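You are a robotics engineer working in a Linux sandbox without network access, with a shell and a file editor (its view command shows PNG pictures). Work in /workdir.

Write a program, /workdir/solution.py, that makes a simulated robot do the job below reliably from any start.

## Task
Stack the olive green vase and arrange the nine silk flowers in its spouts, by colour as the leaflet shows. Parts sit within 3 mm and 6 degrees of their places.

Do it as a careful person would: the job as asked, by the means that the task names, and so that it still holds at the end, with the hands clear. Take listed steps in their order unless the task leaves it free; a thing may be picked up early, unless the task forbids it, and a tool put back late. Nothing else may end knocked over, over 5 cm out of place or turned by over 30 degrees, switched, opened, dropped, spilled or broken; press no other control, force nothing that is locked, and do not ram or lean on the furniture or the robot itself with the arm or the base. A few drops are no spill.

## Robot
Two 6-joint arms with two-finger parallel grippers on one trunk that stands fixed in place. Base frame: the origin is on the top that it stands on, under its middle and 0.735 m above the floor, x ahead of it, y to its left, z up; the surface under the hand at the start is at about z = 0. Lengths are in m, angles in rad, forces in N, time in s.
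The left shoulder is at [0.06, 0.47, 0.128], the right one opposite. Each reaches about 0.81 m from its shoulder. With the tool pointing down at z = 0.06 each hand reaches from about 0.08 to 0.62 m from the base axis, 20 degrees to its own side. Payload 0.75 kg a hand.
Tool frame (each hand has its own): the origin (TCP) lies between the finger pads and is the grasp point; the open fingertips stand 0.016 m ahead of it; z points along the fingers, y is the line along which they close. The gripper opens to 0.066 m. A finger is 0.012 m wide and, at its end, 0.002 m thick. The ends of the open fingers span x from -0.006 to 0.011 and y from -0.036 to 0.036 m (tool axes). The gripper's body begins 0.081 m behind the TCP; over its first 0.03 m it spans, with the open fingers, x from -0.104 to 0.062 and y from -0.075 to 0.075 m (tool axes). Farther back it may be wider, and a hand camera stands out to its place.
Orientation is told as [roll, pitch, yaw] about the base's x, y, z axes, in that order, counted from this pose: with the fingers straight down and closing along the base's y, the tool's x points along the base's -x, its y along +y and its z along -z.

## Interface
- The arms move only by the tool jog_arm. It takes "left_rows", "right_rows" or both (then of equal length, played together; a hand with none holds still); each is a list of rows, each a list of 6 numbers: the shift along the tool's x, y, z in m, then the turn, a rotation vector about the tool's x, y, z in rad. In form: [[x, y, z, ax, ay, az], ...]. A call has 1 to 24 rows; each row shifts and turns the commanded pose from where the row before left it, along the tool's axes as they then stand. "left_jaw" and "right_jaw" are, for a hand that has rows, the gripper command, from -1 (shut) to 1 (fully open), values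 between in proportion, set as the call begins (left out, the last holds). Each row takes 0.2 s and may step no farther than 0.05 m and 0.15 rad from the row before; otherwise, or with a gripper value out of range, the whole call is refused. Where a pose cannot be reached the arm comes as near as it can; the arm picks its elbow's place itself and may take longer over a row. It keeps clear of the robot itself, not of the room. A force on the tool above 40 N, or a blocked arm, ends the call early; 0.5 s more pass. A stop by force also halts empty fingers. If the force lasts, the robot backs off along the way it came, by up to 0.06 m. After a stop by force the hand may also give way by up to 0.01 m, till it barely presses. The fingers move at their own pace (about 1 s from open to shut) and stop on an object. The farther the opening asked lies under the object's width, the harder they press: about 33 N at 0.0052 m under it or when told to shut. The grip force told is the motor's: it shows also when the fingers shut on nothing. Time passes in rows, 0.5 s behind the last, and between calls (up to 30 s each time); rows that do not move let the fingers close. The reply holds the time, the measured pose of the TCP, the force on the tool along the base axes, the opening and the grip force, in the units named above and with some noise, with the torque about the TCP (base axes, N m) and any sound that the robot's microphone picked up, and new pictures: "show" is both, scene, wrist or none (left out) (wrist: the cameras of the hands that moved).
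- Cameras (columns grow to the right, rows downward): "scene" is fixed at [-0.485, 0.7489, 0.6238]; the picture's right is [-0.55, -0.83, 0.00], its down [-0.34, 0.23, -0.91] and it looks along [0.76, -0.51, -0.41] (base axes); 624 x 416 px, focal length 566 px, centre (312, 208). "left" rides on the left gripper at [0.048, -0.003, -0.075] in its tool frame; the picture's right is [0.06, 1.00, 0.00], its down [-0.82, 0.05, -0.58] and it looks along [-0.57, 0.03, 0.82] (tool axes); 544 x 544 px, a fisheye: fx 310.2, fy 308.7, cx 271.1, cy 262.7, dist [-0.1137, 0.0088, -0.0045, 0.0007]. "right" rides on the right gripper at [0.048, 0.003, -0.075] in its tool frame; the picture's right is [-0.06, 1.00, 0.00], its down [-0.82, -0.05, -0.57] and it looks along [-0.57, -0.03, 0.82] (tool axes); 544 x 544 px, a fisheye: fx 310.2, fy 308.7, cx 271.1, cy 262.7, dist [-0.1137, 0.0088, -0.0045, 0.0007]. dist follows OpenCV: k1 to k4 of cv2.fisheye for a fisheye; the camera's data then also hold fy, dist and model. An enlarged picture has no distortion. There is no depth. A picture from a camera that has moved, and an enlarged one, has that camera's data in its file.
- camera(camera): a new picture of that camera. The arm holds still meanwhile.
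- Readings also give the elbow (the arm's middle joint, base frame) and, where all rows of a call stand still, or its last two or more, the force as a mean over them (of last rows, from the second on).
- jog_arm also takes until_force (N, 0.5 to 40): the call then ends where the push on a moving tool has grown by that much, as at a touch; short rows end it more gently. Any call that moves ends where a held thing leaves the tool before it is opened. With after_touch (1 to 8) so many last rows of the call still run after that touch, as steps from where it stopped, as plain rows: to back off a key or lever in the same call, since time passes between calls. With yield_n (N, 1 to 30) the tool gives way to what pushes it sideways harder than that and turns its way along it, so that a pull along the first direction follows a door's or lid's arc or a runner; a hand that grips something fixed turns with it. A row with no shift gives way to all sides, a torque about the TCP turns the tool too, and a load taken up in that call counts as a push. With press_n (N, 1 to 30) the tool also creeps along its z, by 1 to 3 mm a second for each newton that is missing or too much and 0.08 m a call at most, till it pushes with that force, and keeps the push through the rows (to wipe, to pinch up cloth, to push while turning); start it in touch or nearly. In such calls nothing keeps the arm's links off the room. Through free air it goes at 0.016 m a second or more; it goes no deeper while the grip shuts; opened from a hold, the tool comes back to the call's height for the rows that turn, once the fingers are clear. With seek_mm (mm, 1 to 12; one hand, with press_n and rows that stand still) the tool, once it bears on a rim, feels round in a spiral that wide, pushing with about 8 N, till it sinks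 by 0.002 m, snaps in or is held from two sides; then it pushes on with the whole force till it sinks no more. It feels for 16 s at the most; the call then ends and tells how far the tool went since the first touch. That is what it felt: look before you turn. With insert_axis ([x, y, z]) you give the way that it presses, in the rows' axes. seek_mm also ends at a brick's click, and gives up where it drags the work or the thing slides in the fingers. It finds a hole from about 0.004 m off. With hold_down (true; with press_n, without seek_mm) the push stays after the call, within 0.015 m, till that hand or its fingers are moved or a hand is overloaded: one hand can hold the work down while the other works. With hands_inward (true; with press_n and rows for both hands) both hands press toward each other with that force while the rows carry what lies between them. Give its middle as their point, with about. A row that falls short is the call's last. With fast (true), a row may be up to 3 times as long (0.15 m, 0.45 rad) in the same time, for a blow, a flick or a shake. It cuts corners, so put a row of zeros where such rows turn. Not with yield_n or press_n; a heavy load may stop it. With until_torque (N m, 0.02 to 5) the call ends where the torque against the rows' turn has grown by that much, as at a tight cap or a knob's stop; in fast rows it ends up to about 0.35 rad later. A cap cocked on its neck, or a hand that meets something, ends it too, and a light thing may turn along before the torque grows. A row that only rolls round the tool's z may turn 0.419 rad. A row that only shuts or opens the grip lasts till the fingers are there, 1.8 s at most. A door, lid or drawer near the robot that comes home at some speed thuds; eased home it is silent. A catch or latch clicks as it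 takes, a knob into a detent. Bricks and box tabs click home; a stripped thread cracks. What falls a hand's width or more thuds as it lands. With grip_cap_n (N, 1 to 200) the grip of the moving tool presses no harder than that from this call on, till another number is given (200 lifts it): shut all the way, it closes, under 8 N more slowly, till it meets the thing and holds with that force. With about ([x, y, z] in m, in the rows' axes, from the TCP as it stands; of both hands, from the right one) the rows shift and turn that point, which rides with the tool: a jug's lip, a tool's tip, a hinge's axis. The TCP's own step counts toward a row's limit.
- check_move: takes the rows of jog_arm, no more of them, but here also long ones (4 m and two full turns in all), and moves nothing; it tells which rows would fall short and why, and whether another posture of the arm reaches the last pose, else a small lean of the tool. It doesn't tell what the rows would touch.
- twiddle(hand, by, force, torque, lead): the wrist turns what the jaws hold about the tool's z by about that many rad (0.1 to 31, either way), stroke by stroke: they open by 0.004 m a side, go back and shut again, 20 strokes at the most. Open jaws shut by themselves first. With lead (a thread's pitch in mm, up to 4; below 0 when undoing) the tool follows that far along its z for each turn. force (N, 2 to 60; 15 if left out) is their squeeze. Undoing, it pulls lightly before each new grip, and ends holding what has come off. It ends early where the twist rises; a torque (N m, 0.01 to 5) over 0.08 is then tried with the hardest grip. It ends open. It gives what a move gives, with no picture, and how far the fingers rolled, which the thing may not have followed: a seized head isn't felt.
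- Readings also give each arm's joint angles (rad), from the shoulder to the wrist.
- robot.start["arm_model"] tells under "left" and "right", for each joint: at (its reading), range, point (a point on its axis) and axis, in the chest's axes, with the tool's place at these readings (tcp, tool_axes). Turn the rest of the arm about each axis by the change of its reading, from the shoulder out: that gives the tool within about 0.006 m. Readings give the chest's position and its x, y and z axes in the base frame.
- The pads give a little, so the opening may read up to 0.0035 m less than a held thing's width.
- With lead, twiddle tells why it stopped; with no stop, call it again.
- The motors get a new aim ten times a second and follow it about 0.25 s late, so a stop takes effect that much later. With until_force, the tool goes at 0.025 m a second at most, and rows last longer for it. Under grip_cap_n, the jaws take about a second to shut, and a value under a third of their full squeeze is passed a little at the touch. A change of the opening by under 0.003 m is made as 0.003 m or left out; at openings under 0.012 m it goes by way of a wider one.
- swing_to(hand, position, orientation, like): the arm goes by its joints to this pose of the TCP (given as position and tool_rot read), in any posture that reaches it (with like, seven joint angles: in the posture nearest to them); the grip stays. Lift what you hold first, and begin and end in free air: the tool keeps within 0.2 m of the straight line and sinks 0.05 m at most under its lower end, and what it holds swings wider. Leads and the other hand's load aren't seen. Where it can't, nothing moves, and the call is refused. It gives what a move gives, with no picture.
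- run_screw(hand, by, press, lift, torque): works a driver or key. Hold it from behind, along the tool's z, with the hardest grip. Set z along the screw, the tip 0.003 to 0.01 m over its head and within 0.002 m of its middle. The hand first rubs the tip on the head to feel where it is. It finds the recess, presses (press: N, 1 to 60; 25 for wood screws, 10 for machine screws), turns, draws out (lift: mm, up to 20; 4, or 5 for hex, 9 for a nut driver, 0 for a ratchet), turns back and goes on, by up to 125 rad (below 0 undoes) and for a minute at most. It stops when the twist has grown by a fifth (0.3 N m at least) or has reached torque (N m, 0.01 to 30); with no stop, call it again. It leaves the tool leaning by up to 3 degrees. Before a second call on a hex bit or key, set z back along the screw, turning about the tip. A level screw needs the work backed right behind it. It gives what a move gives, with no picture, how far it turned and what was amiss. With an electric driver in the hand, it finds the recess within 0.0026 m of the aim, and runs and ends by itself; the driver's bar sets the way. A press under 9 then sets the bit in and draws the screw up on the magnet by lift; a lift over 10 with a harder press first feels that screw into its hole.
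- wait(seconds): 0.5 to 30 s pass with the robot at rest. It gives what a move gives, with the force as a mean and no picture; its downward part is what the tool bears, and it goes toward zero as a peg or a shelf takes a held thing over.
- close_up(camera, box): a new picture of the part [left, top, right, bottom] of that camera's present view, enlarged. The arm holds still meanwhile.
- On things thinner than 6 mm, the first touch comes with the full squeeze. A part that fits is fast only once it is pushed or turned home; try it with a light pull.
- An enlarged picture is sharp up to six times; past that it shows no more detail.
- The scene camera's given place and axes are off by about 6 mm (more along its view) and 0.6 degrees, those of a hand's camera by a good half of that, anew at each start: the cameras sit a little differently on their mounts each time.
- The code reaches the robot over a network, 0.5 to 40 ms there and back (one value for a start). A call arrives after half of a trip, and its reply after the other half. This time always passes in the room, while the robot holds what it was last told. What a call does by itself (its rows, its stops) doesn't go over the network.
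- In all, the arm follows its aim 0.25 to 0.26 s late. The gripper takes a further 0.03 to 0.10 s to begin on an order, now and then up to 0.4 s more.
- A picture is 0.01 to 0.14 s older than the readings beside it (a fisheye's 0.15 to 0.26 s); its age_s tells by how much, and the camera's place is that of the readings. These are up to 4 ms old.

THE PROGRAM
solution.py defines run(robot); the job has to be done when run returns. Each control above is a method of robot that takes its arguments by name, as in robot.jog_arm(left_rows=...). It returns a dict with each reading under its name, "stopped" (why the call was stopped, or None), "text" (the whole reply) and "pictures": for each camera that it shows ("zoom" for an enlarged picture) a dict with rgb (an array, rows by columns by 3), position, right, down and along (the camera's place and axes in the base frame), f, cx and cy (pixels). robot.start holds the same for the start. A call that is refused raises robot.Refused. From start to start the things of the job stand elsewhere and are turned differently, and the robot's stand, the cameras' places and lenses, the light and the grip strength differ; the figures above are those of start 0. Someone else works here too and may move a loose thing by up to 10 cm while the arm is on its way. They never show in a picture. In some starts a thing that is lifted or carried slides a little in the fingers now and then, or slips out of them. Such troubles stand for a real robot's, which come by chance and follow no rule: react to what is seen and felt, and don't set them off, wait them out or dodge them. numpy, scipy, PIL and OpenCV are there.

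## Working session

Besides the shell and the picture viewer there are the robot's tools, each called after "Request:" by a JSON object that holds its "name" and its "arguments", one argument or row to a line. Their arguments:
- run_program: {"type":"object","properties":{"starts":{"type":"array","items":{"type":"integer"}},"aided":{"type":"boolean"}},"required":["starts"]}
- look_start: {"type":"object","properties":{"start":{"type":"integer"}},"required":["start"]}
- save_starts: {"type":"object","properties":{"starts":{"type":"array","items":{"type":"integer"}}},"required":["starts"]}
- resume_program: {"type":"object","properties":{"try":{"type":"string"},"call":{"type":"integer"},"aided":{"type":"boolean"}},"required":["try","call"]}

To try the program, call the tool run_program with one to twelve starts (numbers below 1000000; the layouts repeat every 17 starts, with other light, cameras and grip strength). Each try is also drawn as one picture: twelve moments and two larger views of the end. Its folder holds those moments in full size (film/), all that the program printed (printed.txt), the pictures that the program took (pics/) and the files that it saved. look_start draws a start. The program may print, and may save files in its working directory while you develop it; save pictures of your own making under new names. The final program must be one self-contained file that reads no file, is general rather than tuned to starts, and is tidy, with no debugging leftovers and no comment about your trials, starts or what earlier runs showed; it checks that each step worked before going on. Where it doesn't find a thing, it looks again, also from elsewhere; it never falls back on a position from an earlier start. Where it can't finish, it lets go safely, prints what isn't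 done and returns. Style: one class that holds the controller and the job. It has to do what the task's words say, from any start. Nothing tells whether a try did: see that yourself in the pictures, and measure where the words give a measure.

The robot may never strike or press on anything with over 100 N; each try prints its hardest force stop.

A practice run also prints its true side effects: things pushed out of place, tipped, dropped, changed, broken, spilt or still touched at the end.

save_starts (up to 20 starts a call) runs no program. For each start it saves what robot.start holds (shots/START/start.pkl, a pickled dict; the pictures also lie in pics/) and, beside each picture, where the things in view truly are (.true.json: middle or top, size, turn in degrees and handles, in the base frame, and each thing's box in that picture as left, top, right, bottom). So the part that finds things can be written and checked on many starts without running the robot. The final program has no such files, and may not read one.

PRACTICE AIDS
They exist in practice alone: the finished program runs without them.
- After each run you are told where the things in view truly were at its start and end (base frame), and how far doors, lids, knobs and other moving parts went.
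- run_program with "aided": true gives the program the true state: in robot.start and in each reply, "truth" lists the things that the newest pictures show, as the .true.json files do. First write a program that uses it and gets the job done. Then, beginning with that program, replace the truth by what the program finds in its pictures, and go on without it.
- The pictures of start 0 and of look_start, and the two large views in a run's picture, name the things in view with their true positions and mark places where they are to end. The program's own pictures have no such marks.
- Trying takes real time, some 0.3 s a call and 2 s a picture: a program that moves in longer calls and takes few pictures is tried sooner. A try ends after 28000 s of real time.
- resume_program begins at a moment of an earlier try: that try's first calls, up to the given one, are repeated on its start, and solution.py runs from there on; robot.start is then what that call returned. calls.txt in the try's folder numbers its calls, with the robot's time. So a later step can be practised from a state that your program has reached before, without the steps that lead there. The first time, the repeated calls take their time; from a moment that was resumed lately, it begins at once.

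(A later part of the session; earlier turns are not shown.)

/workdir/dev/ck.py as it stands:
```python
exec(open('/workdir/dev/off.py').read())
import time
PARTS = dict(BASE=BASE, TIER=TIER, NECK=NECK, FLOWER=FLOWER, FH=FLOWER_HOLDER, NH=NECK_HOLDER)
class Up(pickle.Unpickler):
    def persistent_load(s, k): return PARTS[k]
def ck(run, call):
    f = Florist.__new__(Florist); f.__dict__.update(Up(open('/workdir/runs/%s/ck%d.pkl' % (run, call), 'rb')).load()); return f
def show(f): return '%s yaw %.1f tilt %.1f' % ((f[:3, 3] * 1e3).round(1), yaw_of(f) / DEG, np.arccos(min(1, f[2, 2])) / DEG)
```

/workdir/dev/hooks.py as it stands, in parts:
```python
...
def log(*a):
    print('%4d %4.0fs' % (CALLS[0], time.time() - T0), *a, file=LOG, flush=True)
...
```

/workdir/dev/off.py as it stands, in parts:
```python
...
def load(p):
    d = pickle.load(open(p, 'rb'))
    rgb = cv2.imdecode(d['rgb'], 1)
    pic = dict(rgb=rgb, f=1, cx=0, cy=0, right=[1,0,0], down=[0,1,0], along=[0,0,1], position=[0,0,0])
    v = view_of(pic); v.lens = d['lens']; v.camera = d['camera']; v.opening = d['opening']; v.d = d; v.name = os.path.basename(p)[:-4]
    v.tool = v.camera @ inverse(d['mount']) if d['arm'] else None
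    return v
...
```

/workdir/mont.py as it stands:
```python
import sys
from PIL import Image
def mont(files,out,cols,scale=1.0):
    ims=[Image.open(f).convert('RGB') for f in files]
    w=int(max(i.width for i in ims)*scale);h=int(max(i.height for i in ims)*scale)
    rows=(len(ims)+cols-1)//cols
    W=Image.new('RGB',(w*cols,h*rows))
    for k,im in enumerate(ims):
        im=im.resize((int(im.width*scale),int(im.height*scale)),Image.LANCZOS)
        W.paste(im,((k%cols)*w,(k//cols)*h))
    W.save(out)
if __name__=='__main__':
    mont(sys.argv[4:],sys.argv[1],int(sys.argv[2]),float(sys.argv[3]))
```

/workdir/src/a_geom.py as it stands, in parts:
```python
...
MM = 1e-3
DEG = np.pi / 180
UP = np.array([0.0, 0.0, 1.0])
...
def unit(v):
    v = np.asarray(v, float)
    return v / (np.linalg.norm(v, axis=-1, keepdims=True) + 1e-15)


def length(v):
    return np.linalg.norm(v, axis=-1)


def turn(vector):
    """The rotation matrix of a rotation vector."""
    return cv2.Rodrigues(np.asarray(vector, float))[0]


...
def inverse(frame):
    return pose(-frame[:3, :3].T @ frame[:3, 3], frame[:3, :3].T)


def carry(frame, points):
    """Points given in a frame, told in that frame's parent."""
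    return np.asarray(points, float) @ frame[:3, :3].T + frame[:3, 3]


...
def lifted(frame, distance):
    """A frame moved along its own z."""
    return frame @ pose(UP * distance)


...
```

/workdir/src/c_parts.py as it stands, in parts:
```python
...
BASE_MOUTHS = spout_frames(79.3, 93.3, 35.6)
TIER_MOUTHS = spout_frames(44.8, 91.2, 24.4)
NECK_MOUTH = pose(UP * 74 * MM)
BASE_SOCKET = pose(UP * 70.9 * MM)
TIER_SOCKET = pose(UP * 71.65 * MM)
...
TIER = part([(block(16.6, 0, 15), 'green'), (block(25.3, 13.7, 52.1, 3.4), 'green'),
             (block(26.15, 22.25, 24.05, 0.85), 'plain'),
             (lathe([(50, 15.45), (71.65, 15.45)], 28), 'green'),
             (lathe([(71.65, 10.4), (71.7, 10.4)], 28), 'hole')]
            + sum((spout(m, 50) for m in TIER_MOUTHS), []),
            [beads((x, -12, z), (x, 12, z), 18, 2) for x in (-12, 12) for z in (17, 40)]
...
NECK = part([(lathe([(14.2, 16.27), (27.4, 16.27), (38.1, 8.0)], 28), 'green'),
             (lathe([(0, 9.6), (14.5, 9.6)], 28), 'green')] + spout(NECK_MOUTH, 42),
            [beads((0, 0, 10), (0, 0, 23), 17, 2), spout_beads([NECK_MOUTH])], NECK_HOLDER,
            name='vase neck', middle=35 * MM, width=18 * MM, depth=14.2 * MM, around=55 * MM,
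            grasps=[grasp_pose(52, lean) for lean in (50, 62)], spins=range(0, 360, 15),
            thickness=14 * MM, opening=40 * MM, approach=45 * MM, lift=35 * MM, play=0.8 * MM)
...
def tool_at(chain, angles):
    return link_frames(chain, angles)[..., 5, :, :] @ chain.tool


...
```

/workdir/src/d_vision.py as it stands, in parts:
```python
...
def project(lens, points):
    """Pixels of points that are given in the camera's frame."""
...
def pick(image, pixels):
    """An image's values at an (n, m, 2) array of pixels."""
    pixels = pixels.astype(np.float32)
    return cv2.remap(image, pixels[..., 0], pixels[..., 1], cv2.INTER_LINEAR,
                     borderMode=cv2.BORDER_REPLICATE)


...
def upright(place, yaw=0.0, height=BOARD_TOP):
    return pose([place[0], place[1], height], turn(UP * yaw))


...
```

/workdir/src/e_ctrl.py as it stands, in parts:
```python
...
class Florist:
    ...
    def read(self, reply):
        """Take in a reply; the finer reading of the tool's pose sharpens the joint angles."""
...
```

View /tmp/m.png

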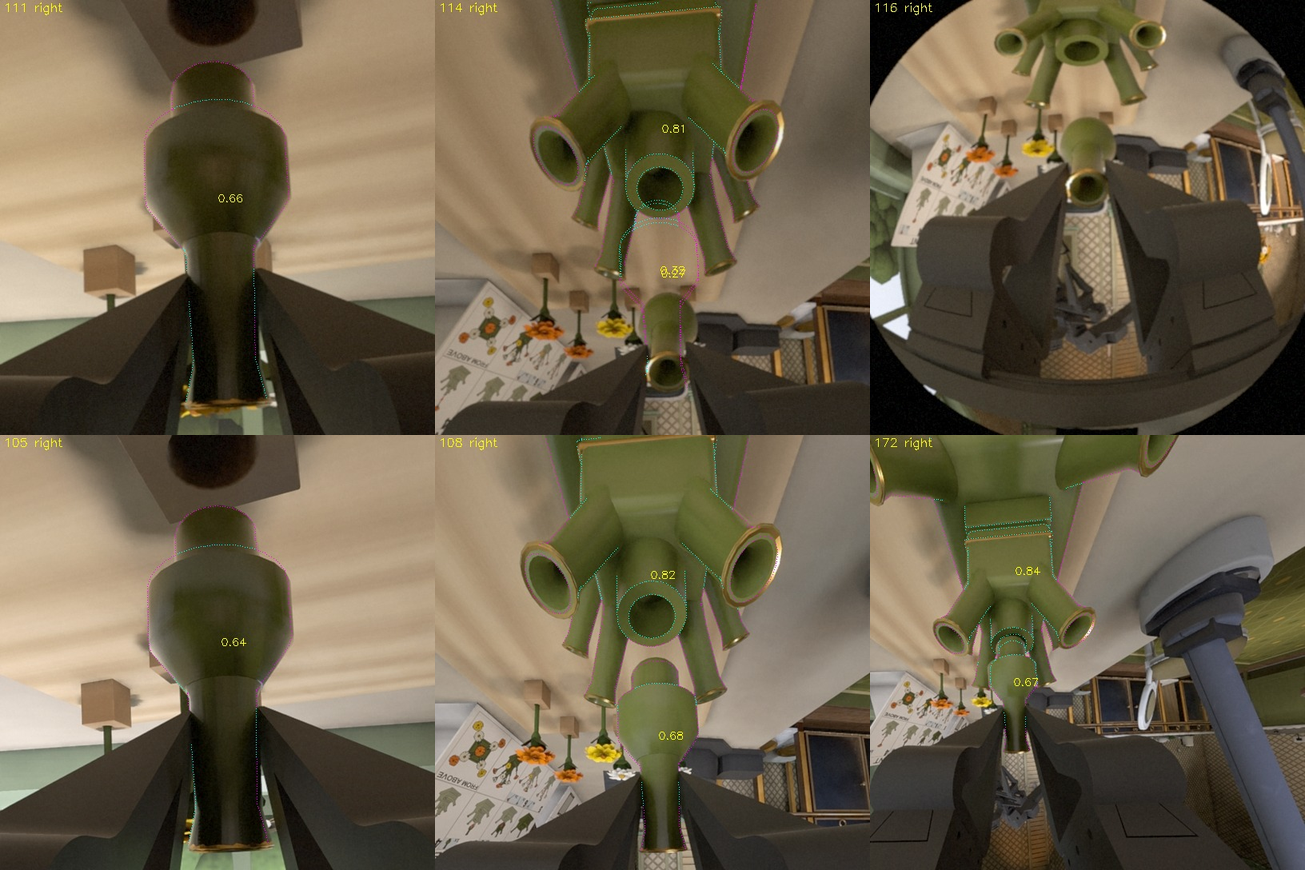

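```bash
cd /workdir && cat > dev/p3.py <<'EOF'
exec(open('/workdir/dev/ck.py').read())
run, a, b = sys.argv[1], int(sys.argv[2]), int(sys.argv[3])
S = pickle.load(open('runs/%s/sends.pkl' % run, 'rb'))
for s in S:
    if a <= s['call'] <= b:
        T = tool_at(s['chain'], s['angles']); C = tool_at(s['chain'], s['command'])
        print(s['call'], s['arm'], 't', s['t'], 'pos', T[:3, 3] * 1e3, 'cmd-pos', (C[:3, 3] - T[:3, 3]) * 1e3, 'q', s['angles'] / DEG, 'dq', (s['command'] - s['angles']) * 1e3, 'bias', s['bias'] * 1e3, 'F', s['F'])
        if len(s['commands']) > 6:
            for q in s['commands'][::3]:
                T = tool_at(s['chain'], q); print('      ', T[:3, 3] * 1e3, 'z', np.round(T[:3, 2], 2) * 100, 'x', np.round(T[:3, 0], 2) * 100, q / DEG)
EOF
python3 dev/p3.py 022_start21 105 114; python3 dev/p3.py 022_start20 514 528
```

```text
105 right t 172.0 pos [ 255.5 -211.1   72.2] cmd-pos [-0.7 -0.9 -4.8] q [ 81.2   3.2 135.2 -63.3  59.2 129.3] dq [-1.6 11.8  0.9  6.  -6.3 -9.9] bias [ -2.    2.2  -3.2   7.5  -4.6 -13.3] F [-0.9, -2.8, 3.0]
106 right t 173.1 pos [ 255.  -211.2   76.9] cmd-pos [1.3 2.8 6.7] q [ 81.1   2.3 134.9 -62.4  59.5 127.5] dq [ -3.6 -14.7 -12.9   7.7   5.  -11.7] bias [ -2.    2.2  -3.2   7.5  -4.6 -13.3] F [0.6, 1.5, -5.9]
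107 right t 174.0 pos [ 255.7 -211.1   86.1] cmd-pos [0.9 2.5 5.8] q [ 81.2   1.  134.3 -61.8  60.7 126.1] dq [ -4.4 -14.8 -11.5  10.4   0.7 -13.5] bias [ -1.6  -0.2  -4.2   6.6  -0.7 -11.2] F [-0.1, 0.9, -4.1]
108 right t 174.9 pos [ 255.5 -212.    92.1] cmd-pos [0.8 3.  6.7] q [ 81.1  -0.1 134.1 -60.9  61.2 124.4] dq [ -3.4 -14.9 -14.3  10.5   3.1 -11. ] bias [ -2.   -1.3  -3.8   7.8  -1.7 -11.5] F [0.1, -0.9, -5.2]
109 right t 175.8 pos [ 255.5 -212.5  100.1] cmd-pos [0.7 3.6 6.2] q [ 81.1  -1.3 133.5 -60.1  62.3 122.8] dq [ -3.4 -13.2 -14.7   9.5  -0.2  -9. ] bias [ -1.5  -1.9  -5.3   8.3  -0.6 -10.1] F [0.7, -0.4, -4.3]
110 right t 176.8 pos [ 255.2 -211.1  106.7] cmd-pos [0.8 2.5 6.4] q [ 81.1  -2.2 132.7 -59.1  62.9 121.4] dq [ -2.8 -15.6  -9.9   4.4  -0.1 -10.2] bias [-1.3 -1.2 -6.1  8.  -2.2 -8.4] F [-0.3, -0.3, -4.6]
113 right t 186.9 pos [253.5 -36.9 228.9] cmd-pos [-1.1  2.6 -6.9] q [ 52.3   2.8  98.6  43.9  53.8 -68.1] dq [ 4.2 18.4 -4.5  1.2  4.7  6.6] bias [-0.5 -1.2 -1.8  2.4 -1.4 -4.2] F [1.3, 0.4, 2.5]
       [ 256.  -209.3  105.5] z [ 76.  -8. -64.] x [-64.   5. -76.] [ 81.   -1.5 132.1 -58.8  63.  121.1]
       [ 256.2 -211.3  111.5] z [ 71. -10. -69.] x [-70.   0. -72.] [ 79.1  -3.  130.1 -53.6  63.3 111.4]
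       [ 254.8 -212.8  103.3] z [ 63. -15. -76.] x [-77. -11. -63.] [ 76.7  -1.7 127.3 -46.6  63.6  98.4]
       [ 251.7 -209.9  111.6] z [ 54. -14. -83.] x [-84. -21. -50.] [ 73.6  -3.3 123.9 -38.   64.   82.5]
       [ 246.8 -202.4  108. ] z [ 40. -14. -91.] x [-88. -35. -34.] [ 70.1  -2.  120.1 -28.   64.4  64.1]
       [ 242.2 -188.1  126. ] z [ 27.  -5. -96.] x [-84. -49. -22.] [ 66.4  -3.7 115.9 -17.3  64.9  44.4]
       [ 239.  -169.   143.2] z [ 14.   7. -99.] x [-75. -65. -15.] [ 62.5  -3.9 111.5  -6.2  65.4  23.8]
       [ 238.9 -146.8  168.8] z [  3.  21. -98.] x [-59. -79. -19.] [ 58.5  -4.1 107.1   5.2  65.9   2.8]
       [ 242.3 -125.2  201.4] z [ -5.  36. -93.] x [-39. -86. -32.] [ 54.7  -4.3 102.9  16.1  66.3 -17.3]
       [ 248.7 -106.6  239.8] z [-11.  52. -85.] x [-19. -85. -49.] [ 51.   -4.5  98.8  26.5  66.8 -36.6]
       [259.6 -90.  269. ] z [-16.  63. -76.] x [  1. -77. -64.] [ 47.7  -3.1  95.1  36.1  67.2 -54.2]
       [262.1 -71.5 275.7] z [-18.  70. -69.] x [ 12. -68. -72.] [ 47.5  -1.6  94.7  42.1  64.2 -65. ]
       [256.4 -45.8 240.5] z [-17.  70. -69.] x [ 12. -68. -72.] [ 50.9   2.   97.1  43.3  57.5 -66.9]
       [252.4 -34.3 222. ] z [-17.  70. -69.] x [ 12. -68. -72.] [ 52.6   3.8  98.3  44.   54.1 -67.8]
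514 right t 714.9 pos [ 360.4 -107.8  162.4] cmd-pos [-0.  -0.4 -9.5] q [ 33.5   5.5 122.7  98.6  43.6 -86.7] dq [ 0.9 16.5  1.3 -9.7 -6.2  3.3] bias [ -2.1  12.6  -9.6 -12.7  -0.6   9.2] F [1.3, -1.1, 1.7]
515 right t 715.8 pos [ 356.8 -107.4  157.9] cmd-pos [  0.2   0.7 -10.5] q [ 33.9   5.6 123.7 100.4  43.5 -88.5] dq [  3.5  20.4  -2.5 -11.7  -9.8   4.8] bias [ -1.9  10.5  -7.5 -12.3  -1.4   8. ] F [1.8, -0.8, 2.5]
517 right t 717.1 pos [ 357.8 -106.5  157. ] cmd-pos [ -4.6   1.9 -16.2] q [ 34.1   5.9 124.2 102.7  43.4 -90.5] dq [ 11.9  25.9   3.8 -18.8 -11.8   3.3] bias [ -0.9  10.2  -7.2 -12.7  -3.    7.6] F [4.0, -3.5, 6.4]
518 right t 718.1 pos [ 358.3 -104.8  155.8] cmd-pos [-11.8   3.1 -24.5] q [ 34.8   5.9 124.8 105.8  42.4 -93. ] dq [ 19.4  36.6   9.7 -41.1  -5.4   7.3] bias [  3.3  12.1  -4.4 -15.9  -5.3   6.6] F [7.8, -2.0, 12.5]
519 right t 719.5 pos [ 354.3 -101.   150.2] cmd-pos [-16.3   2.4 -30.5] q [ 35.7   6.6 125.4 107.9  42.2 -95.2] dq [ 23.6  42.   17.6 -50.   -6.7   8.9] bias [  8.9  17.5  -0.4 -23.9  -4.1   7.6] F [11.1, -3.1, 14.9]
520 right t 720.4 pos [ 353.9 -100.9  149.2] cmd-pos [-16.1   2.9 -30.3] q [ 35.8   6.6 125.5 107.9  42.2 -95.2] dq [ 25.3  42.7  19.1 -37.8  -6.8  -2. ] bias [ 13.9  23.    5.2 -31.9  -3.9   8.8] F [10.8, -2.1, 15.2]
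521 right t 721.3 pos [ 349.3 -100.   143. ] cmd-pos [-18.3   2.8 -32.9] q [ 36.3   7.  126.2 109.   42.1 -97.3] dq [ 26.7  47.2  16.  -58.8  -7.1  23.7] bias [ 13.9  23.    5.2 -31.9  -3.9   8.8] F [11.7, -2.1, 16.8]
523 right t 722.7 pos [349.  -99.8 142.2] cmd-pos [-15.1   2.7 -28.6] q [ 36.4   7.1 126.4 109.6  42.1 -97.6] dq [ 23.   42.5  13.5 -45.3  -6.6   9.2] bias [ 13.9  23.    5.2 -31.9  -3.9   8.8] F [10.7, -2.4, 16.6]
524 right t 723.6 pos [346.9 -98.3 140.1] cmd-pos [-18.3   2.3 -33.6] q [ 36.9   7.2 126.7 110.3  41.8 -98.2] dq [ 24.3  50.5  16.6 -56.4  -2.5  17.2] bias [ 13.9  23.    5.2 -31.9  -3.9   8.8] F [11.4, -2.5, 17.3]
526 right t 724.9 pos [346.1 -98.3 137. ] cmd-pos [-15.7   2.8 -25.6] q [ 36.9   7.6 126.8 110.3  41.9 -98.1] dq [ 22.1  38.9  15.6 -35.1   2.3   2.9] bias [ 13.9  23.    5.2 -31.9  -3.9   8.8] F [11.8, -3.2, 14.0]
527 right t 725.8 pos [345.6 -98.4 136.7] cmd-pos [-20.6   3.3 -32.5] q [ 37.    7.6 127.  111.   42.1 -98.9] dq [ 28.9  48.8  19.5 -48.7   1.1  14.5] bias [ 13.9  23.    5.2 -31.9  -3.9   8.8] F [12.6, -2.4, 17.2]
```

```bash
cd /workdir && ls runs/022_start21/film; python3 mont.py /tmp/m.png 3 0.8 runs/022_start20/v/0516.jpg runs/022_start20/v/0522.jpg runs/022_start20/v/0528.jpg
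```

```text
00_0s.png
01_13s.png
02_37s.png
03_51s.png
04_70s.png
05_84s.png
06_108s.png
07_122s.png
08_137s.png
09_156s.png
10_187s.png
11_188s.png
```

View /tmp/m.png

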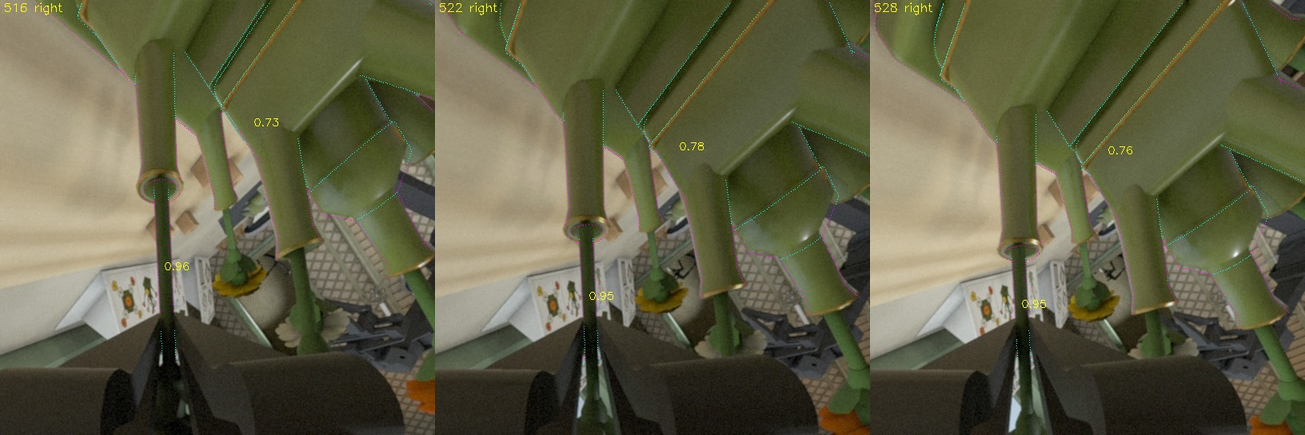

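```bash
cd /workdir && cat > dev/p4.py <<'EOF'
exec(open('/workdir/dev/off.py').read())
import re
for run in sys.argv[1:]:
    print(run); seat = None; first = 0
    for line in open('runs/%s/log.txt' % run):
        if 'CHOSE' in line:
            step = int(line.split()[3]); p = np.array(re.search(r'slot \[(.*?)\]', line).group(1).split(), float) * MM; first = 0; who = line.split()[4]
            tier = lifted(BASE_SOCKET, -TIER.depth); neck = lifted(tier @ TIER_SOCKET, -NECK.depth)
            c = [tier, neck, lifted(neck @ NECK_MOUTH, -0.035)] + [lifted(tier @ m, -0.035) for m in TIER_MOUTHS] + [lifted(m, -0.035) for m in BASE_MOUTHS]
            seat = min(c, key=lambda s: length(s[:3, 3] - p))
        m = re.search(r'SIGHT \[(.*?)\] yaw (\S+) tilt (\S+).*lean (\S+).* (?:gold|aisy|neck|tier) \[(.*?)\] z\S+ \S+ y\S+ t(\S+) \| vase \[(.*?)\].* y(\S+)', line)
        if m and step >= 3:
            first += 1
            if first != 2: continue
            est = np.array(m.group(1).split(), float); spin = float(m.group(2))
            mid = np.array(eval(m.group(5)), float) * MM; v = np.array(eval(m.group(7))) * MM
            S = upright(v, (float(m.group(8)) + 90) * DEG) @ seat
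            t = carry(inverse(S), mid) * 1e3 - [0, 0, 58 if step > 3 else 37]
            e = turn(-UP * spin * DEG) @ (est - t)
            print('  step', step, who[0], 'est-true (depth, side, axial)', e, 'lean', m.group(4), 'tilt est', m.group(3), 'true', m.group(6))
EOF
python3 dev/p4.py 022_start20 022_start22 022_start23
```

```text
022_start20
  step 3 r est-true (depth, side, axial) [-0.1  0.5 -0.7] lean 50.2 tilt est 0.6 true 0
  step 4 l est-true (depth, side, axial) [ 0.4  0.2 -0.8] lean 59.0 tilt est 0.3 true 1
  step 5 r est-true (depth, side, axial) [ 0.7 -1.6 -1. ] lean 58.0 tilt est 0.1 true 24
  step 5 l est-true (depth, side, axial) [ 1.1  0.5 -0.9] lean 58.0 tilt est 0.1 true 24
  step 5 l est-true (depth, side, axial) [ 3.1 -0.5 -1.4] lean 59.5 tilt est 0.2 true 25
  step 5 r est-true (depth, side, axial) [ 1.8 -0.6 -2. ] lean 57.8 tilt est 0.4 true 24
  step 6 l est-true (depth, side, axial) [ 4.9 -0.9 -1.9] lean 58.2 tilt est 0.6 true 36
  step 6 l est-true (depth, side, axial) [ 2.5  1.  -0.5] lean 59.4 tilt est 0.3 true 37
  step 6 r est-true (depth, side, axial) [ 3.6 -0.2 -3.1] lean 59.5 tilt est 0.2 true 36
  step 6 r est-true (depth, side, axial) [ 3.3 -0.2 -5.1] lean 56.5 tilt est 0.3 true 35
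022_start22
  step 3 r est-true (depth, side, axial) [ 0.9  1.  -1. ] lean 47.9 tilt est 0.6 true 2
022_start23
  step 3 r est-true (depth, side, axial) [ 0.3  0.4 -1.2] lean 51.4 tilt est 0.1 true 0
  step 4 l est-true (depth, side, axial) [ 4.4  0.2 -3.1] lean 57.9 tilt est 0.1 true 1
  step 5 r est-true (depth, side, axial) [ 2.1  0.7 -1.9] lean 58.3 tilt est 0.4 true 25
  step 5 l est-true (depth, side, axial) [ 3.5 -0.1  0.1] lean 58.6 tilt est 0.3 true 24
  step 5 l est-true (depth, side, axial) [ 2.8  0.1 -1.4] lean 58.7 tilt est 0.5 true 25
  step 5 r est-true (depth, side, axial) [ 5.   0.4 -2.4] lean 58.5 tilt est 0.2 true 26
  step 6 l est-true (depth, side, axial) [ 3.8 -0.5 -2.5] lean 58.3 tilt est 0.1 true 36
  step 6 l est-true (depth, side, axial) [ 2.7 -1.8 -2.7] lean 57.5 tilt est 0.1 true 36
```

```bash
cd /workdir && cat > dev/p5.py <<'EOF'
exec(open('/workdir/dev/off.py').read())
import re
res = {}
for run in sys.argv[1:]:
    groups = []; 
    for line in open('runs/%s/log.txt' % run):
        if 'CHOSE' in line: groups.append(dict(step=int(line.split()[3]), loc=[], sight=[]))
        if 'LOCATE' in line: groups[-1]['loc'].append(int(line.split()[0]))
        if 'SIGHT' in line: groups[-1]['sight'].append(int(line.split()[0]))
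    for g in groups:
        for kind in ('loc', 'sight'):
            if len(g[kind]) < 2: continue
            P = []
            for c in (g[kind][0], g[kind][-1]):
                d = pickle.load(open('runs/%s/v/%04d.pkl' % (run, c), 'rb'))
                n0 = d['fits'][0][0]
                f = max((x for x in d['fits'] if x[0] == n0), key=lambda x: x[3])
                ref = UP * 0.03 if kind == 'loc' else UP * 0.1
                P.append((d['camera'], carry(d['camera'] @ f[2], ref)))
            b = P[1][0][:3, 3] - P[0][0][:3, 3]
            eps = -(P[1][1] - P[0][1]) @ b / (b @ b)
            res.setdefault((kind, min(g['step'], 4) if kind == 'loc' else g['step']), []).append(eps * 100)
for k in sorted(res): print(k, 'mean %.1f' % np.mean(res[k]), np.array(res[k]))
EOF
python3 dev/p5.py 022_start20 022_start21 022_start22 022_start23 021_start3; python3 mont.py /tmp/m.png 3 0.8 runs/022_start20/v/0{493,496,499,500,501,502,503,507}.jpg 2>&1 | tail -1; ls runs/022_start20/v/049* runs/022_start20/v/050*
```

```text
('loc', 2) mean -0.8 [-0.7 -0.5 -1.1 -0.9]
('loc', 3) mean -1.0 [-1.2  0.3 -1.3 -1.8]
('loc', 4) mean 0.4 [ 0.1  1.5  0.7  0.6  0.6  0.9  1.2  0.7 -0.2 -0.1 -0.   1.2 -0.   0.2  0.1  1.5 -0.5 -0.5  0.1]
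('sight', 2) mean -2.6 [-3.  -1.  -3.2 -3.2]
('sight', 3) mean 0.6 [ 1.6  2.1 -2. ]
('sight', 4) mean -1.0 [-0.7 -0.8 -1.5]
('sight', 5) mean -0.5 [-2.6 -0.5 -0.5  0.5 -0.8  0.5 -0.1 -1.5  0.4]
('sight', 6) mean -1.7 [-2.1 -0.7  0.6 -2.  -0.1 -6.2 -1.4]
FileNotFoundError: [Errno 2] No such file or directory: 'runs/022_start20/v/0493.jpg'
runs/022_start20/v/0491.jpg
runs/022_start20/v/0491.pkl
runs/022_start20/v/0494.jpg
runs/022_start20/v/0494.pkl
runs/022_start20/v/0498.jpg
runs/022_start20/v/0498.pkl
runs/022_start20/v/0507.jpg
runs/022_start20/v/0507.pkl
runs/022_start20/v/0509.jpg
runs/022_start20/v/0509.pkl
```

```bash
cd /workdir && python3 mont.py /tmp/m.png 2 1.2 runs/022_start20/v/0498.jpg runs/022_start20/v/0507.jpg runs/022_start20/v/0513.jpg runs/022_start20/v/0394.jpg
```

```text
(no output)
```

View /tmp/m.png

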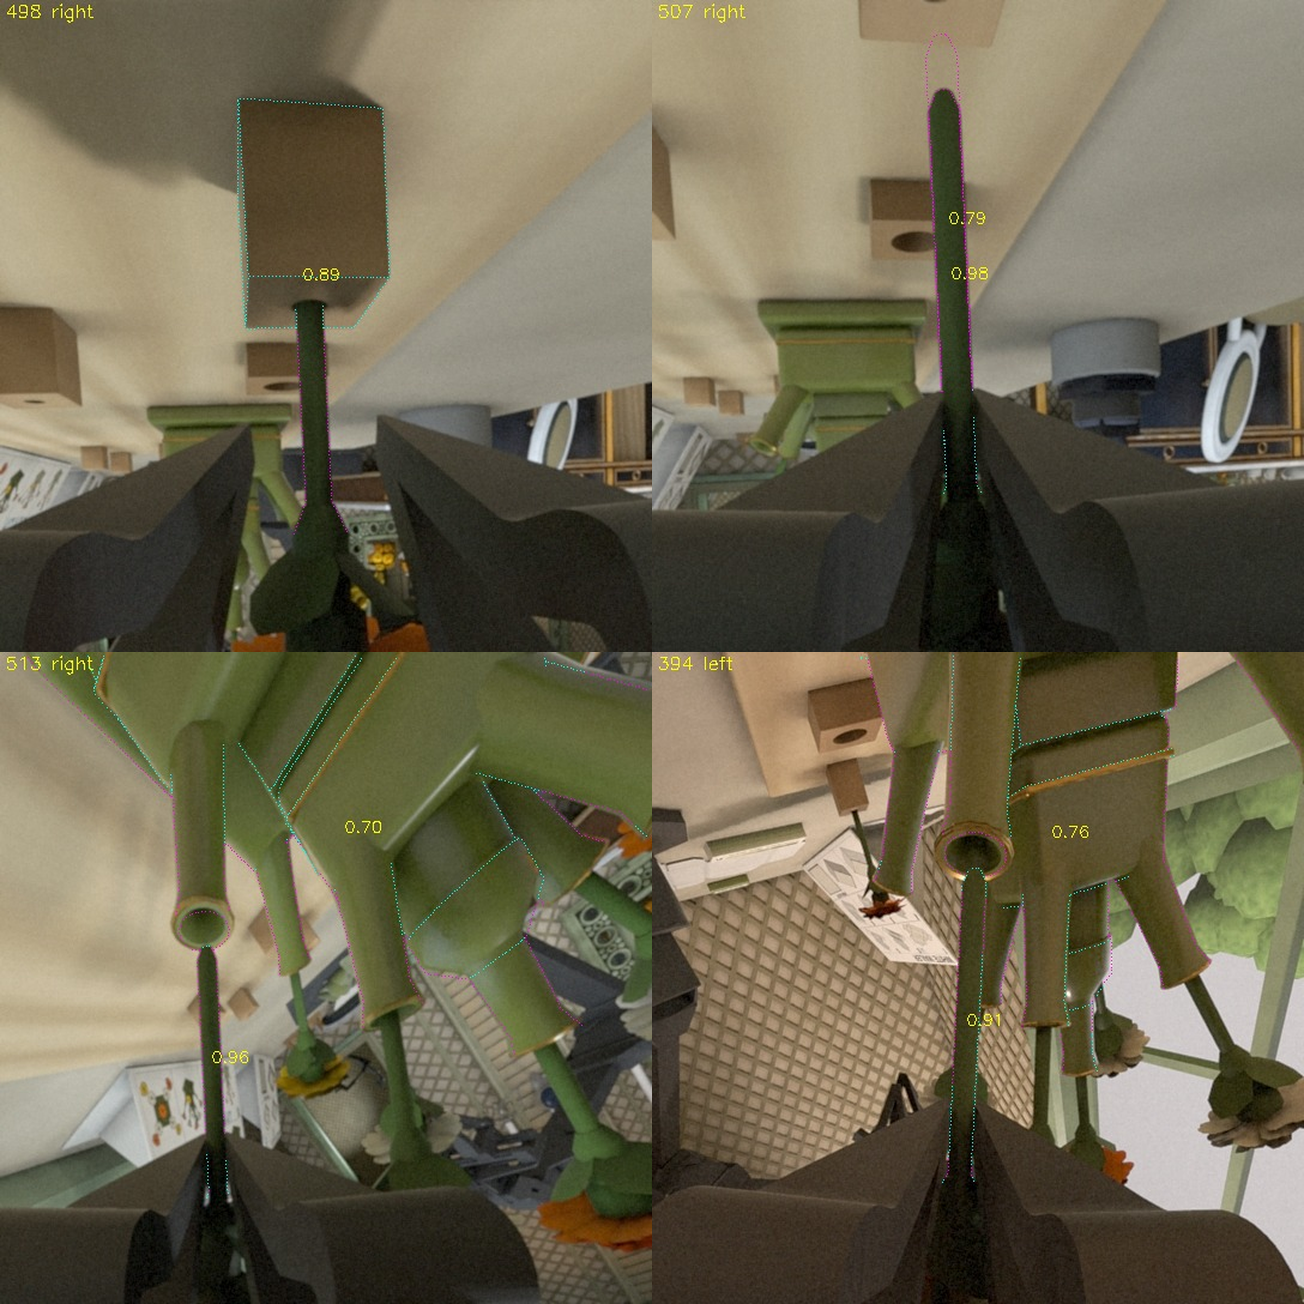

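```bash
cd /workdir && cat > dev/p6.py <<'EOF'
exec(open('/workdir/dev/off.py').read())
def radius(v, frame, zs):
    # apparent stem radius given the pose, by half-level crossing of greenness
    eye = inverse(frame)[:3, 3]; side = unit(np.cross(UP, eye)); out = []
    for z in zs:
        s = np.linspace(-5.5, 5.5, 111) * MM
        pts = UP * z * MM + s[:, None] * side
        prof = np.mean([pick(v.rgb.astype(np.float32), project(v.lens, carry(frame, pts + UP * dz * MM))[None])[0] for dz in np.linspace(-2, 2, 9)], 0)
        g = length(np.gradient(cv2.GaussianBlur(prof, (1, 0), 0, sigmaY=1.5), axis=0))
        w = []
        for sl in (slice(12, 45), slice(66, 99)):
            gg = np.maximum(g[sl] - 0.5 * g[sl].max(), 0); w.append((gg * s[sl]).sum() / gg.sum())
        out.append((w[1] - w[0]) / 2 / MM)
    return np.array(out)
np.set_printoptions(precision=2)
for run in sys.argv[1:]:
    step = 0
    for line in open('runs/%s/log.txt' % run):
        c = int(line.split()[0])
        if 'CHOSE' in line: step = int(line.split()[3]); seen = 0
        if step < 4: continue
        if 'LOCATE' in line: loc = c
        if ' LOAD' in line and not seen:
            seen = 1; r = []
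            for cc, zs in ((loc, (36, 41, 46, 51)), (c, (8, 15, 25, 36, 41, 46, 51))):
                v = load('runs/%s/v/%04d.pkl' % (run, cc)); f = max(v.d['fits'], key=lambda x: x[3])
                r.append(radius(v, f[2], zs))
            print(run, c, r[0], r[1], 'ratio %.3f' % (np.median(r[1][3:] / r[0])))
EOF
python3 dev/p6.py 022_start20 022_start23
```

```text
022_start20 174 [2.87 2.88 2.91 2.94] [2.92 2.94 3.05 3.02 3.   2.99 3.24] ratio 1.047
022_start20 217 [2.91 2.96 2.93 2.92] [3.11 2.96 2.93 2.94 2.93 2.93 2.91] ratio 0.998
022_start20 258 [2.97 2.97 2.96 2.97] [3.   3.   2.99 2.97 2.99 2.99 2.85] ratio 1.002
022_start20 297 [2.92 2.93 2.91 2.91] [2.91 2.92 2.91 2.78 2.89 3.01 3.02] ratio 1.010
022_start20 338 [2.91 2.92 2.91 2.9 ] [2.92 2.9  2.9  2.89 2.89 2.88 2.87] ratio 0.990
022_start20 384 [2.93 2.93 2.94 2.93] [2.95 2.94 2.94 2.94 2.94 2.94 2.93] ratio 1.002
022_start20 427 [2.89 2.9  2.96 2.98] [2.87 2.79 2.9  2.91 2.95 3.26 2.92] ratio 1.012
022_start20 468 [2.92 2.93 2.92 2.86] [2.97 2.97 2.97 2.85 2.91 2.94 2.98] ratio 1.000
022_start20 507 [2.89 3.02 2.9  2.9 ] [3.   2.95 2.97 2.96 2.95 2.96 2.94] ratio 1.017
022_start23 156 [2.95 2.96 2.98 2.98] [3.04 3.07 3.01 3.12 3.21 3.03 3.38] ratio 1.074
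022_start23 195 [2.93 2.94 2.94 2.94] [2.95 2.95 2.96 2.98 2.98 2.99 2.98] ratio 1.015
022_start23 236 [2.99 2.99 2.98 2.98] [3.01 3.01 3.01 2.96 3.   3.   2.88] ratio 0.997
022_start23 274 [2.94 2.94 2.93 2.96] [2.96 2.96 2.96 2.82 2.8  2.99 3.4 ] ratio 0.989
022_start23 318 [2.95 2.96 2.96 2.98] [2.91 2.91 2.92 2.92 2.92 2.92 2.94] ratio 0.987
022_start23 360 [2.92 2.92 2.92 2.93] [2.94 2.94 2.94 2.94 2.94 2.93 2.93] ratio 1.006
022_start23 400 [2.9  2.9  2.97 2.99] [3.07 3.08 2.97 2.98 2.97 2.98 2.97] ratio 1.014
```

```bash
cd /workdir && cat dev/dims.py | cut -c1-220; python3 -c "
import json; d=json.load(open('/workdir/shots/0/pics/000_scene.true.json'))
for t in d['things']: print(t)" | cut -c1-200
```

```text
import sys,pickle,glob,json
exec(''.join(open('/workdir/src/'+f).read() for f in('a_geom.py','b_shape.py','d_vision.py')))
def spout_frame(r,z,tilt,k):
    a=(45+90*k)*DEG; o=np.array([np.cos(a),np.sin(a),0])
    return pose((o*r+UP*z)*MM,axes_along(o*np.sin(tilt*DEG)+UP*np.cos(tilt*DEG),o))
def spout(F,P,L):
    return [(carry(F,lathe([(-L,P['r_root']),(-P['flare'],P['r_tube'])])),'smooth'),(carry(F,lathe([(-P['flare'],P['r_tube']),(-1.2,P['r_flare'])])),'smooth'),
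            (carry(F,lathe([(-1.2,P['r_rim']),(-0.1,P['r_rim'])])),'mute'),(carry(F,lathe([(-0.1,P['r_in']),(0,P['r_in'])])),'mouth')]
def hole(r): return r
def vase(P):
    p=[(block(P['pl'],0,P['plh'],P['plr']),'green'),(block(P['b'],P['b0'],P['bh'],P['br']),'green'),(block(P['c'],P['bh']-2,P['ch']),'green'),(block(P['s'],P['ch'],P['ch']+.05),'hole'),(block(P['bb'],P['bz']-.9,P['bz']+.
    for k in range(4): p+=spout(spout_frame(P['sr'],P['sz'],P['st'],k),P,55)
    return shape(p)
def tier(P):
    p=[(block(P['pl'],0,P['b0']+1),'green'),(block(P['b'],P['b0'],P['bh'],P['br']),'green'),(lathe([(P['bh']-2,P['c']),(P['ch'],P['c'])],32),'green'),(lathe([(P['ch'],P['s']),(P['ch']+.05,P['s'])],32),'hole'),(block(P['b
    for k in range(4): p+=spout(spout_frame(P['sr'],P['sz'],P['st'],k),P,50)
    return shape(p)
def neck(P):
    p=[(lathe([(P['z0'],P['rb']),(P['z1'],P['rb']),(P['z2'],P['r2'])],32),'green')]+spout(pose([0,0,P['sz']*MM]),P,42)
    p+=[(block(P['h'],0,P['hh']),'plain')]
    return shape(p)
def flower(P):
    p=[(block(P['h'],0,30),'plain'),(lathe([(29,P['r']),(P['z1'],P['r'])]),'smooth'),(lathe([(P['z1'],P['r']),(P['z2'],P['r2'])]),'smooth'),(lathe([(P['z2'],6),(95,16),(104,22),(112,18)]),'mute')]
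    return shape(p)
SP=dict(r_root=8,r_tube=6.7,flare=9,r_flare=8.6,r_rim=9.3,r_in=7.3)
MODELS=dict(vase=(vase,dict(pl=53.5,plh=13,plr=3,b=45,b0=15,bh=55,br=4,c=25.6,ch=70.7,s=17.3,sr=79.3,sz=93.3,st=35.3,bb=46,bz=25,**SP),[0.252,-0.028]),
 tier=(tier,dict(pl=17,b=25.2,b0=14,bh=52,br=3,c=15.4,ch=71.7,s=10.35,sr=44.8,sz=91.2,st=24.6,bb=26.2,bz=23.2,**SP),[0.186,0.137]),
 neck=(neck,dict(z0=14,rb=16.3,z1=27,z2=38,r2=8.5,sz=74,h=19,hh=14,**SP),[0.254,-0.206]),
 flower=(flower,dict(h=13,r=3,z1=70,z2=78,r2=6),[0.362,-0.229]))
def draw(view,body,frame,screens=(),im=None):
    im=(255*(view.rgb[...,::-1]/255.)**0.7).astype(np.uint8).copy() if im is None else im
    e=outline(view.lens,body,frame,screens,3)
    px,_=on_picture(view.lens,e,frame)
    for p,g in zip(px,e.green):
        if in_picture(view.lens,p,0): im[int(round(p[1])),int(round(p[0]))]=(255,0,255) if g else (255,255,0)
    return im
def bundle(name,items,P,iters=8,fixed=(),reach=(8,6,5,4,3,3,2.5,2.5)):
    mk=MODELS[name][0]; keys=[k for k in P if k not in fixed]; P0=dict(P)
    for it in range(iters):
        body=mk(P); dv=[(mk({**P,k:P[k]+0.01}).points-body.points)/0.01 for k in keys]
        H=np.eye(len(keys))*0.3; g=np.zeros(len(keys)); ms=[]; rc=reach[min(it,len(reach)-1)]
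        for I in items:
            v=I['view']; fit=track(v,body,I['frame'],I['stiff'],reaches=(rc,max(2.5,rc*0.7))); I['frame']=F=fit.frame; I['fit']=fit; ms.append(fit.match)
            if fit.match<0.25: continue
            e=outline(v.lens,body,F); px,n=on_picture(v.lens,e,F); gap,cl=find_edges(v,px,n,e.green,rc)
            A=pixel_rates(v.lens,e.points,n,F); a,b=body.edges[e.edge].T
            B=np.stack([((project(v.lens,carry(F,e.points+0.01*(d[a]*(1-e.share[:,None])+d[b]*e.share[:,None])))-px)*n).sum(1)/0.01 for d in dv],1)
            w=cl/(1+(gap/(0.45*rc))**2)**2; S=np.linalg.inv(A.T@(A*w[:,None])+I['stiff']*8); C=A.T@(B*w[:,None])
            H+=B.T@(B*w[:,None])-C.T@S@C; g+=B.T@(w*gap)-C.T@S@(A.T@(w*gap))
        d=np.linalg.solve(H+np.eye(len(keys))*3,g)
        for k,x in zip(keys,d): P[k]+=1.3*x
    print(name,'match',np.round(np.percentile(ms,[0,25,50,100]),2),{k:round(float(v),2) for k,v in P.items()})
    return P
def load(name,runs):
    mk,P,xy=MODELS[name]; body=mk(P); items=[]
    for r in runs:
        for l in pickle.load(open(r+'/log.pkl','rb')):
            if l['tag']!=name or l['box'] is None or (name=='flower' and l['cam']=='scene'): continue
            v=view_of(l['pic']); W=pose([*xy,0.01],turn(UP*-78*DEG)); F=inverse(v.camera)@W
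            st=stiffness_of(10,10,10,3,3,3) if l['cam']!='scene' else stiffness_of(8,8,8,.5,.5,.5)
            if l['cam']=='scene':
                d=F[:3,:3].T@unit(F[:3,3]); st[:3,:3]+=np.outer(d,d)/(0.3*MM)**2
            fit=track(v,body,F,st,search=80,reaches=(14,10,8,6,4))
            items.append(dict(view=v,frame=fit.frame,stiff=st,log=l,run=r,W=W))
    return items
if __name__=='__main__':
    name=sys.argv[1]; items=load(name,glob.glob('/workdir/runs/006*'))
    P=bundle(name,items,dict(MODELS[name][1]),16,fixed=sys.argv[2:]+['r_rim'],reach=(4,4,3,3,2.5))
    body=MODELS[name][0](P); print(np.ptp(body.points,axis=0))
    pickle.dump((P,[(I['run'],I['log']['cam'],I['log']['read'],I['view'].camera,I['W']@inverse(I['frame']),I['fit'].match) for I in items]),open(f'/tmp/{name}.pkl','wb'))
    its=[I for I in items if I['log']['cam']=='scene']+[items[3]]
    cv2.imwrite(f'/tmp/{name}.png',np.hstack([draw(I['view'],body,I['frame'])[:416] for I in its]))
{'name': 'vase tier', 'centre': [0.186, 0.137, 0.057], 'size': [0.081, 0.081, 0.095], 'yaw': -78.0, 'tilt': 0, 'foot_top_z': [0.01, 0.105], 'box': [356, 258, 415, 319]}
{'name': 'vase neck', 'centre': [0.254, -0.206, 0.047], 'size': [0.033, 0.033, 0.074], 'yaw': -78.0, 'tilt': 0, 'foot_top_z': [0.01, 0.084], 'box': [473, 219, 488, 248]}
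{'name': 'silk marigold', 'centre': [0.344, 0.309, 0.067], 'size': [0.044, 0.043, 0.114], 'yaw': -78.0, 'tilt': 0, 'foot_top_z': [0.01, 0.124]}
{'name': 'silk marigold', 'centre': [0.362, -0.229, 0.067], 'size': [0.044, 0.043, 0.114], 'yaw': -78.0, 'tilt': 0, 'foot_top_z': [0.01, 0.124], 'box': [446, 185, 467, 220]}
{'name': 'silk marigold', 'centre': [0.292, -0.336, 0.067], 'size': [0.044, 0.043, 0.114], 'yaw': -78.0, 'tilt': 0, 'foot_top_z': [0.01, 0.124], 'box': [499, 185, 521, 220]}
{'name': 'silk marigold', 'centre': [0.281, 0.198, 0.067], 'size': [0.044, 0.043, 0.114], 'yaw': -78.0, 'tilt': 0, 'foot_top_z': [0.01, 0.124], 'box': [315, 244, 341, 284]}
{'name': 'silk daisy', 'centre': [0.458, -0.301, 0.067], 'size': [0.044, 0.043, 0.114], 'yaw': -78.0, 'tilt': 0, 'foot_top_z': [0.01, 0.124], 'box': [437, 169, 457, 201]}
{'name': 'silk daisy', 'centre': [0.158, 0.269, 0.067], 'size': [0.044, 0.043, 0.114], 'yaw': -78.0, 'tilt': 0, 'foot_top_z': [0.01, 0.124], 'box': [321, 284, 351, 332]}
{'name': 'silk daisy', 'centre': [0.251, 0.289, 0.067], 'size': [0.044, 0.043, 0.114], 'yaw': -78.0, 'tilt': 0, 'foot_top_z': [0.01, 0.124], 'box': [281, 264, 309, 309]}
{'name': 'silk daisy', 'centre': [0.458, -0.205, 0.067], 'size': [0.044, 0.043, 0.114], 'yaw': -78.0, 'tilt': 1, 'foot_top_z': [0.009, 0.125], 'box': [410, 176, 431, 209]}
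{'name': 'silk marigold', 'centre': [0.373, 0.218, 0.067], 'size': [0.044, 0.043, 0.114], 'yaw': -78.0, 'tilt': 0, 'foot_top_z': [0.01, 0.124], 'box': [281, 229, 305, 265]}
{'name': 'spouted vase', 'centre': [0.252, -0.028, 0.059], 'size': [0.129, 0.129, 0.099], 'yaw': -78.0, 'tilt': 0, 'foot_top_z': [0.01, 0.109], 'box': [383, 216, 469, 292]}
{'name': 'flower kit board', 'centre': [0.335, -0.01, 0.02], 'size': [0.72, 0.35, 0.04], 'yaw': -78.0, 'tilt': 0, 'foot_top_z': [0.0, 0.04], 'box': [209, 194, 538, 380]}
{'name': 'leaflet', 'centre': [0.552, 0.488, 0.133], 'size': [0.42, 0.193, 0.265], 'yaw': -85.0, 'tilt': 0, 'foot_top_z': [0.0, 0.265], 'box': [0, 137, 239, 349]}
```

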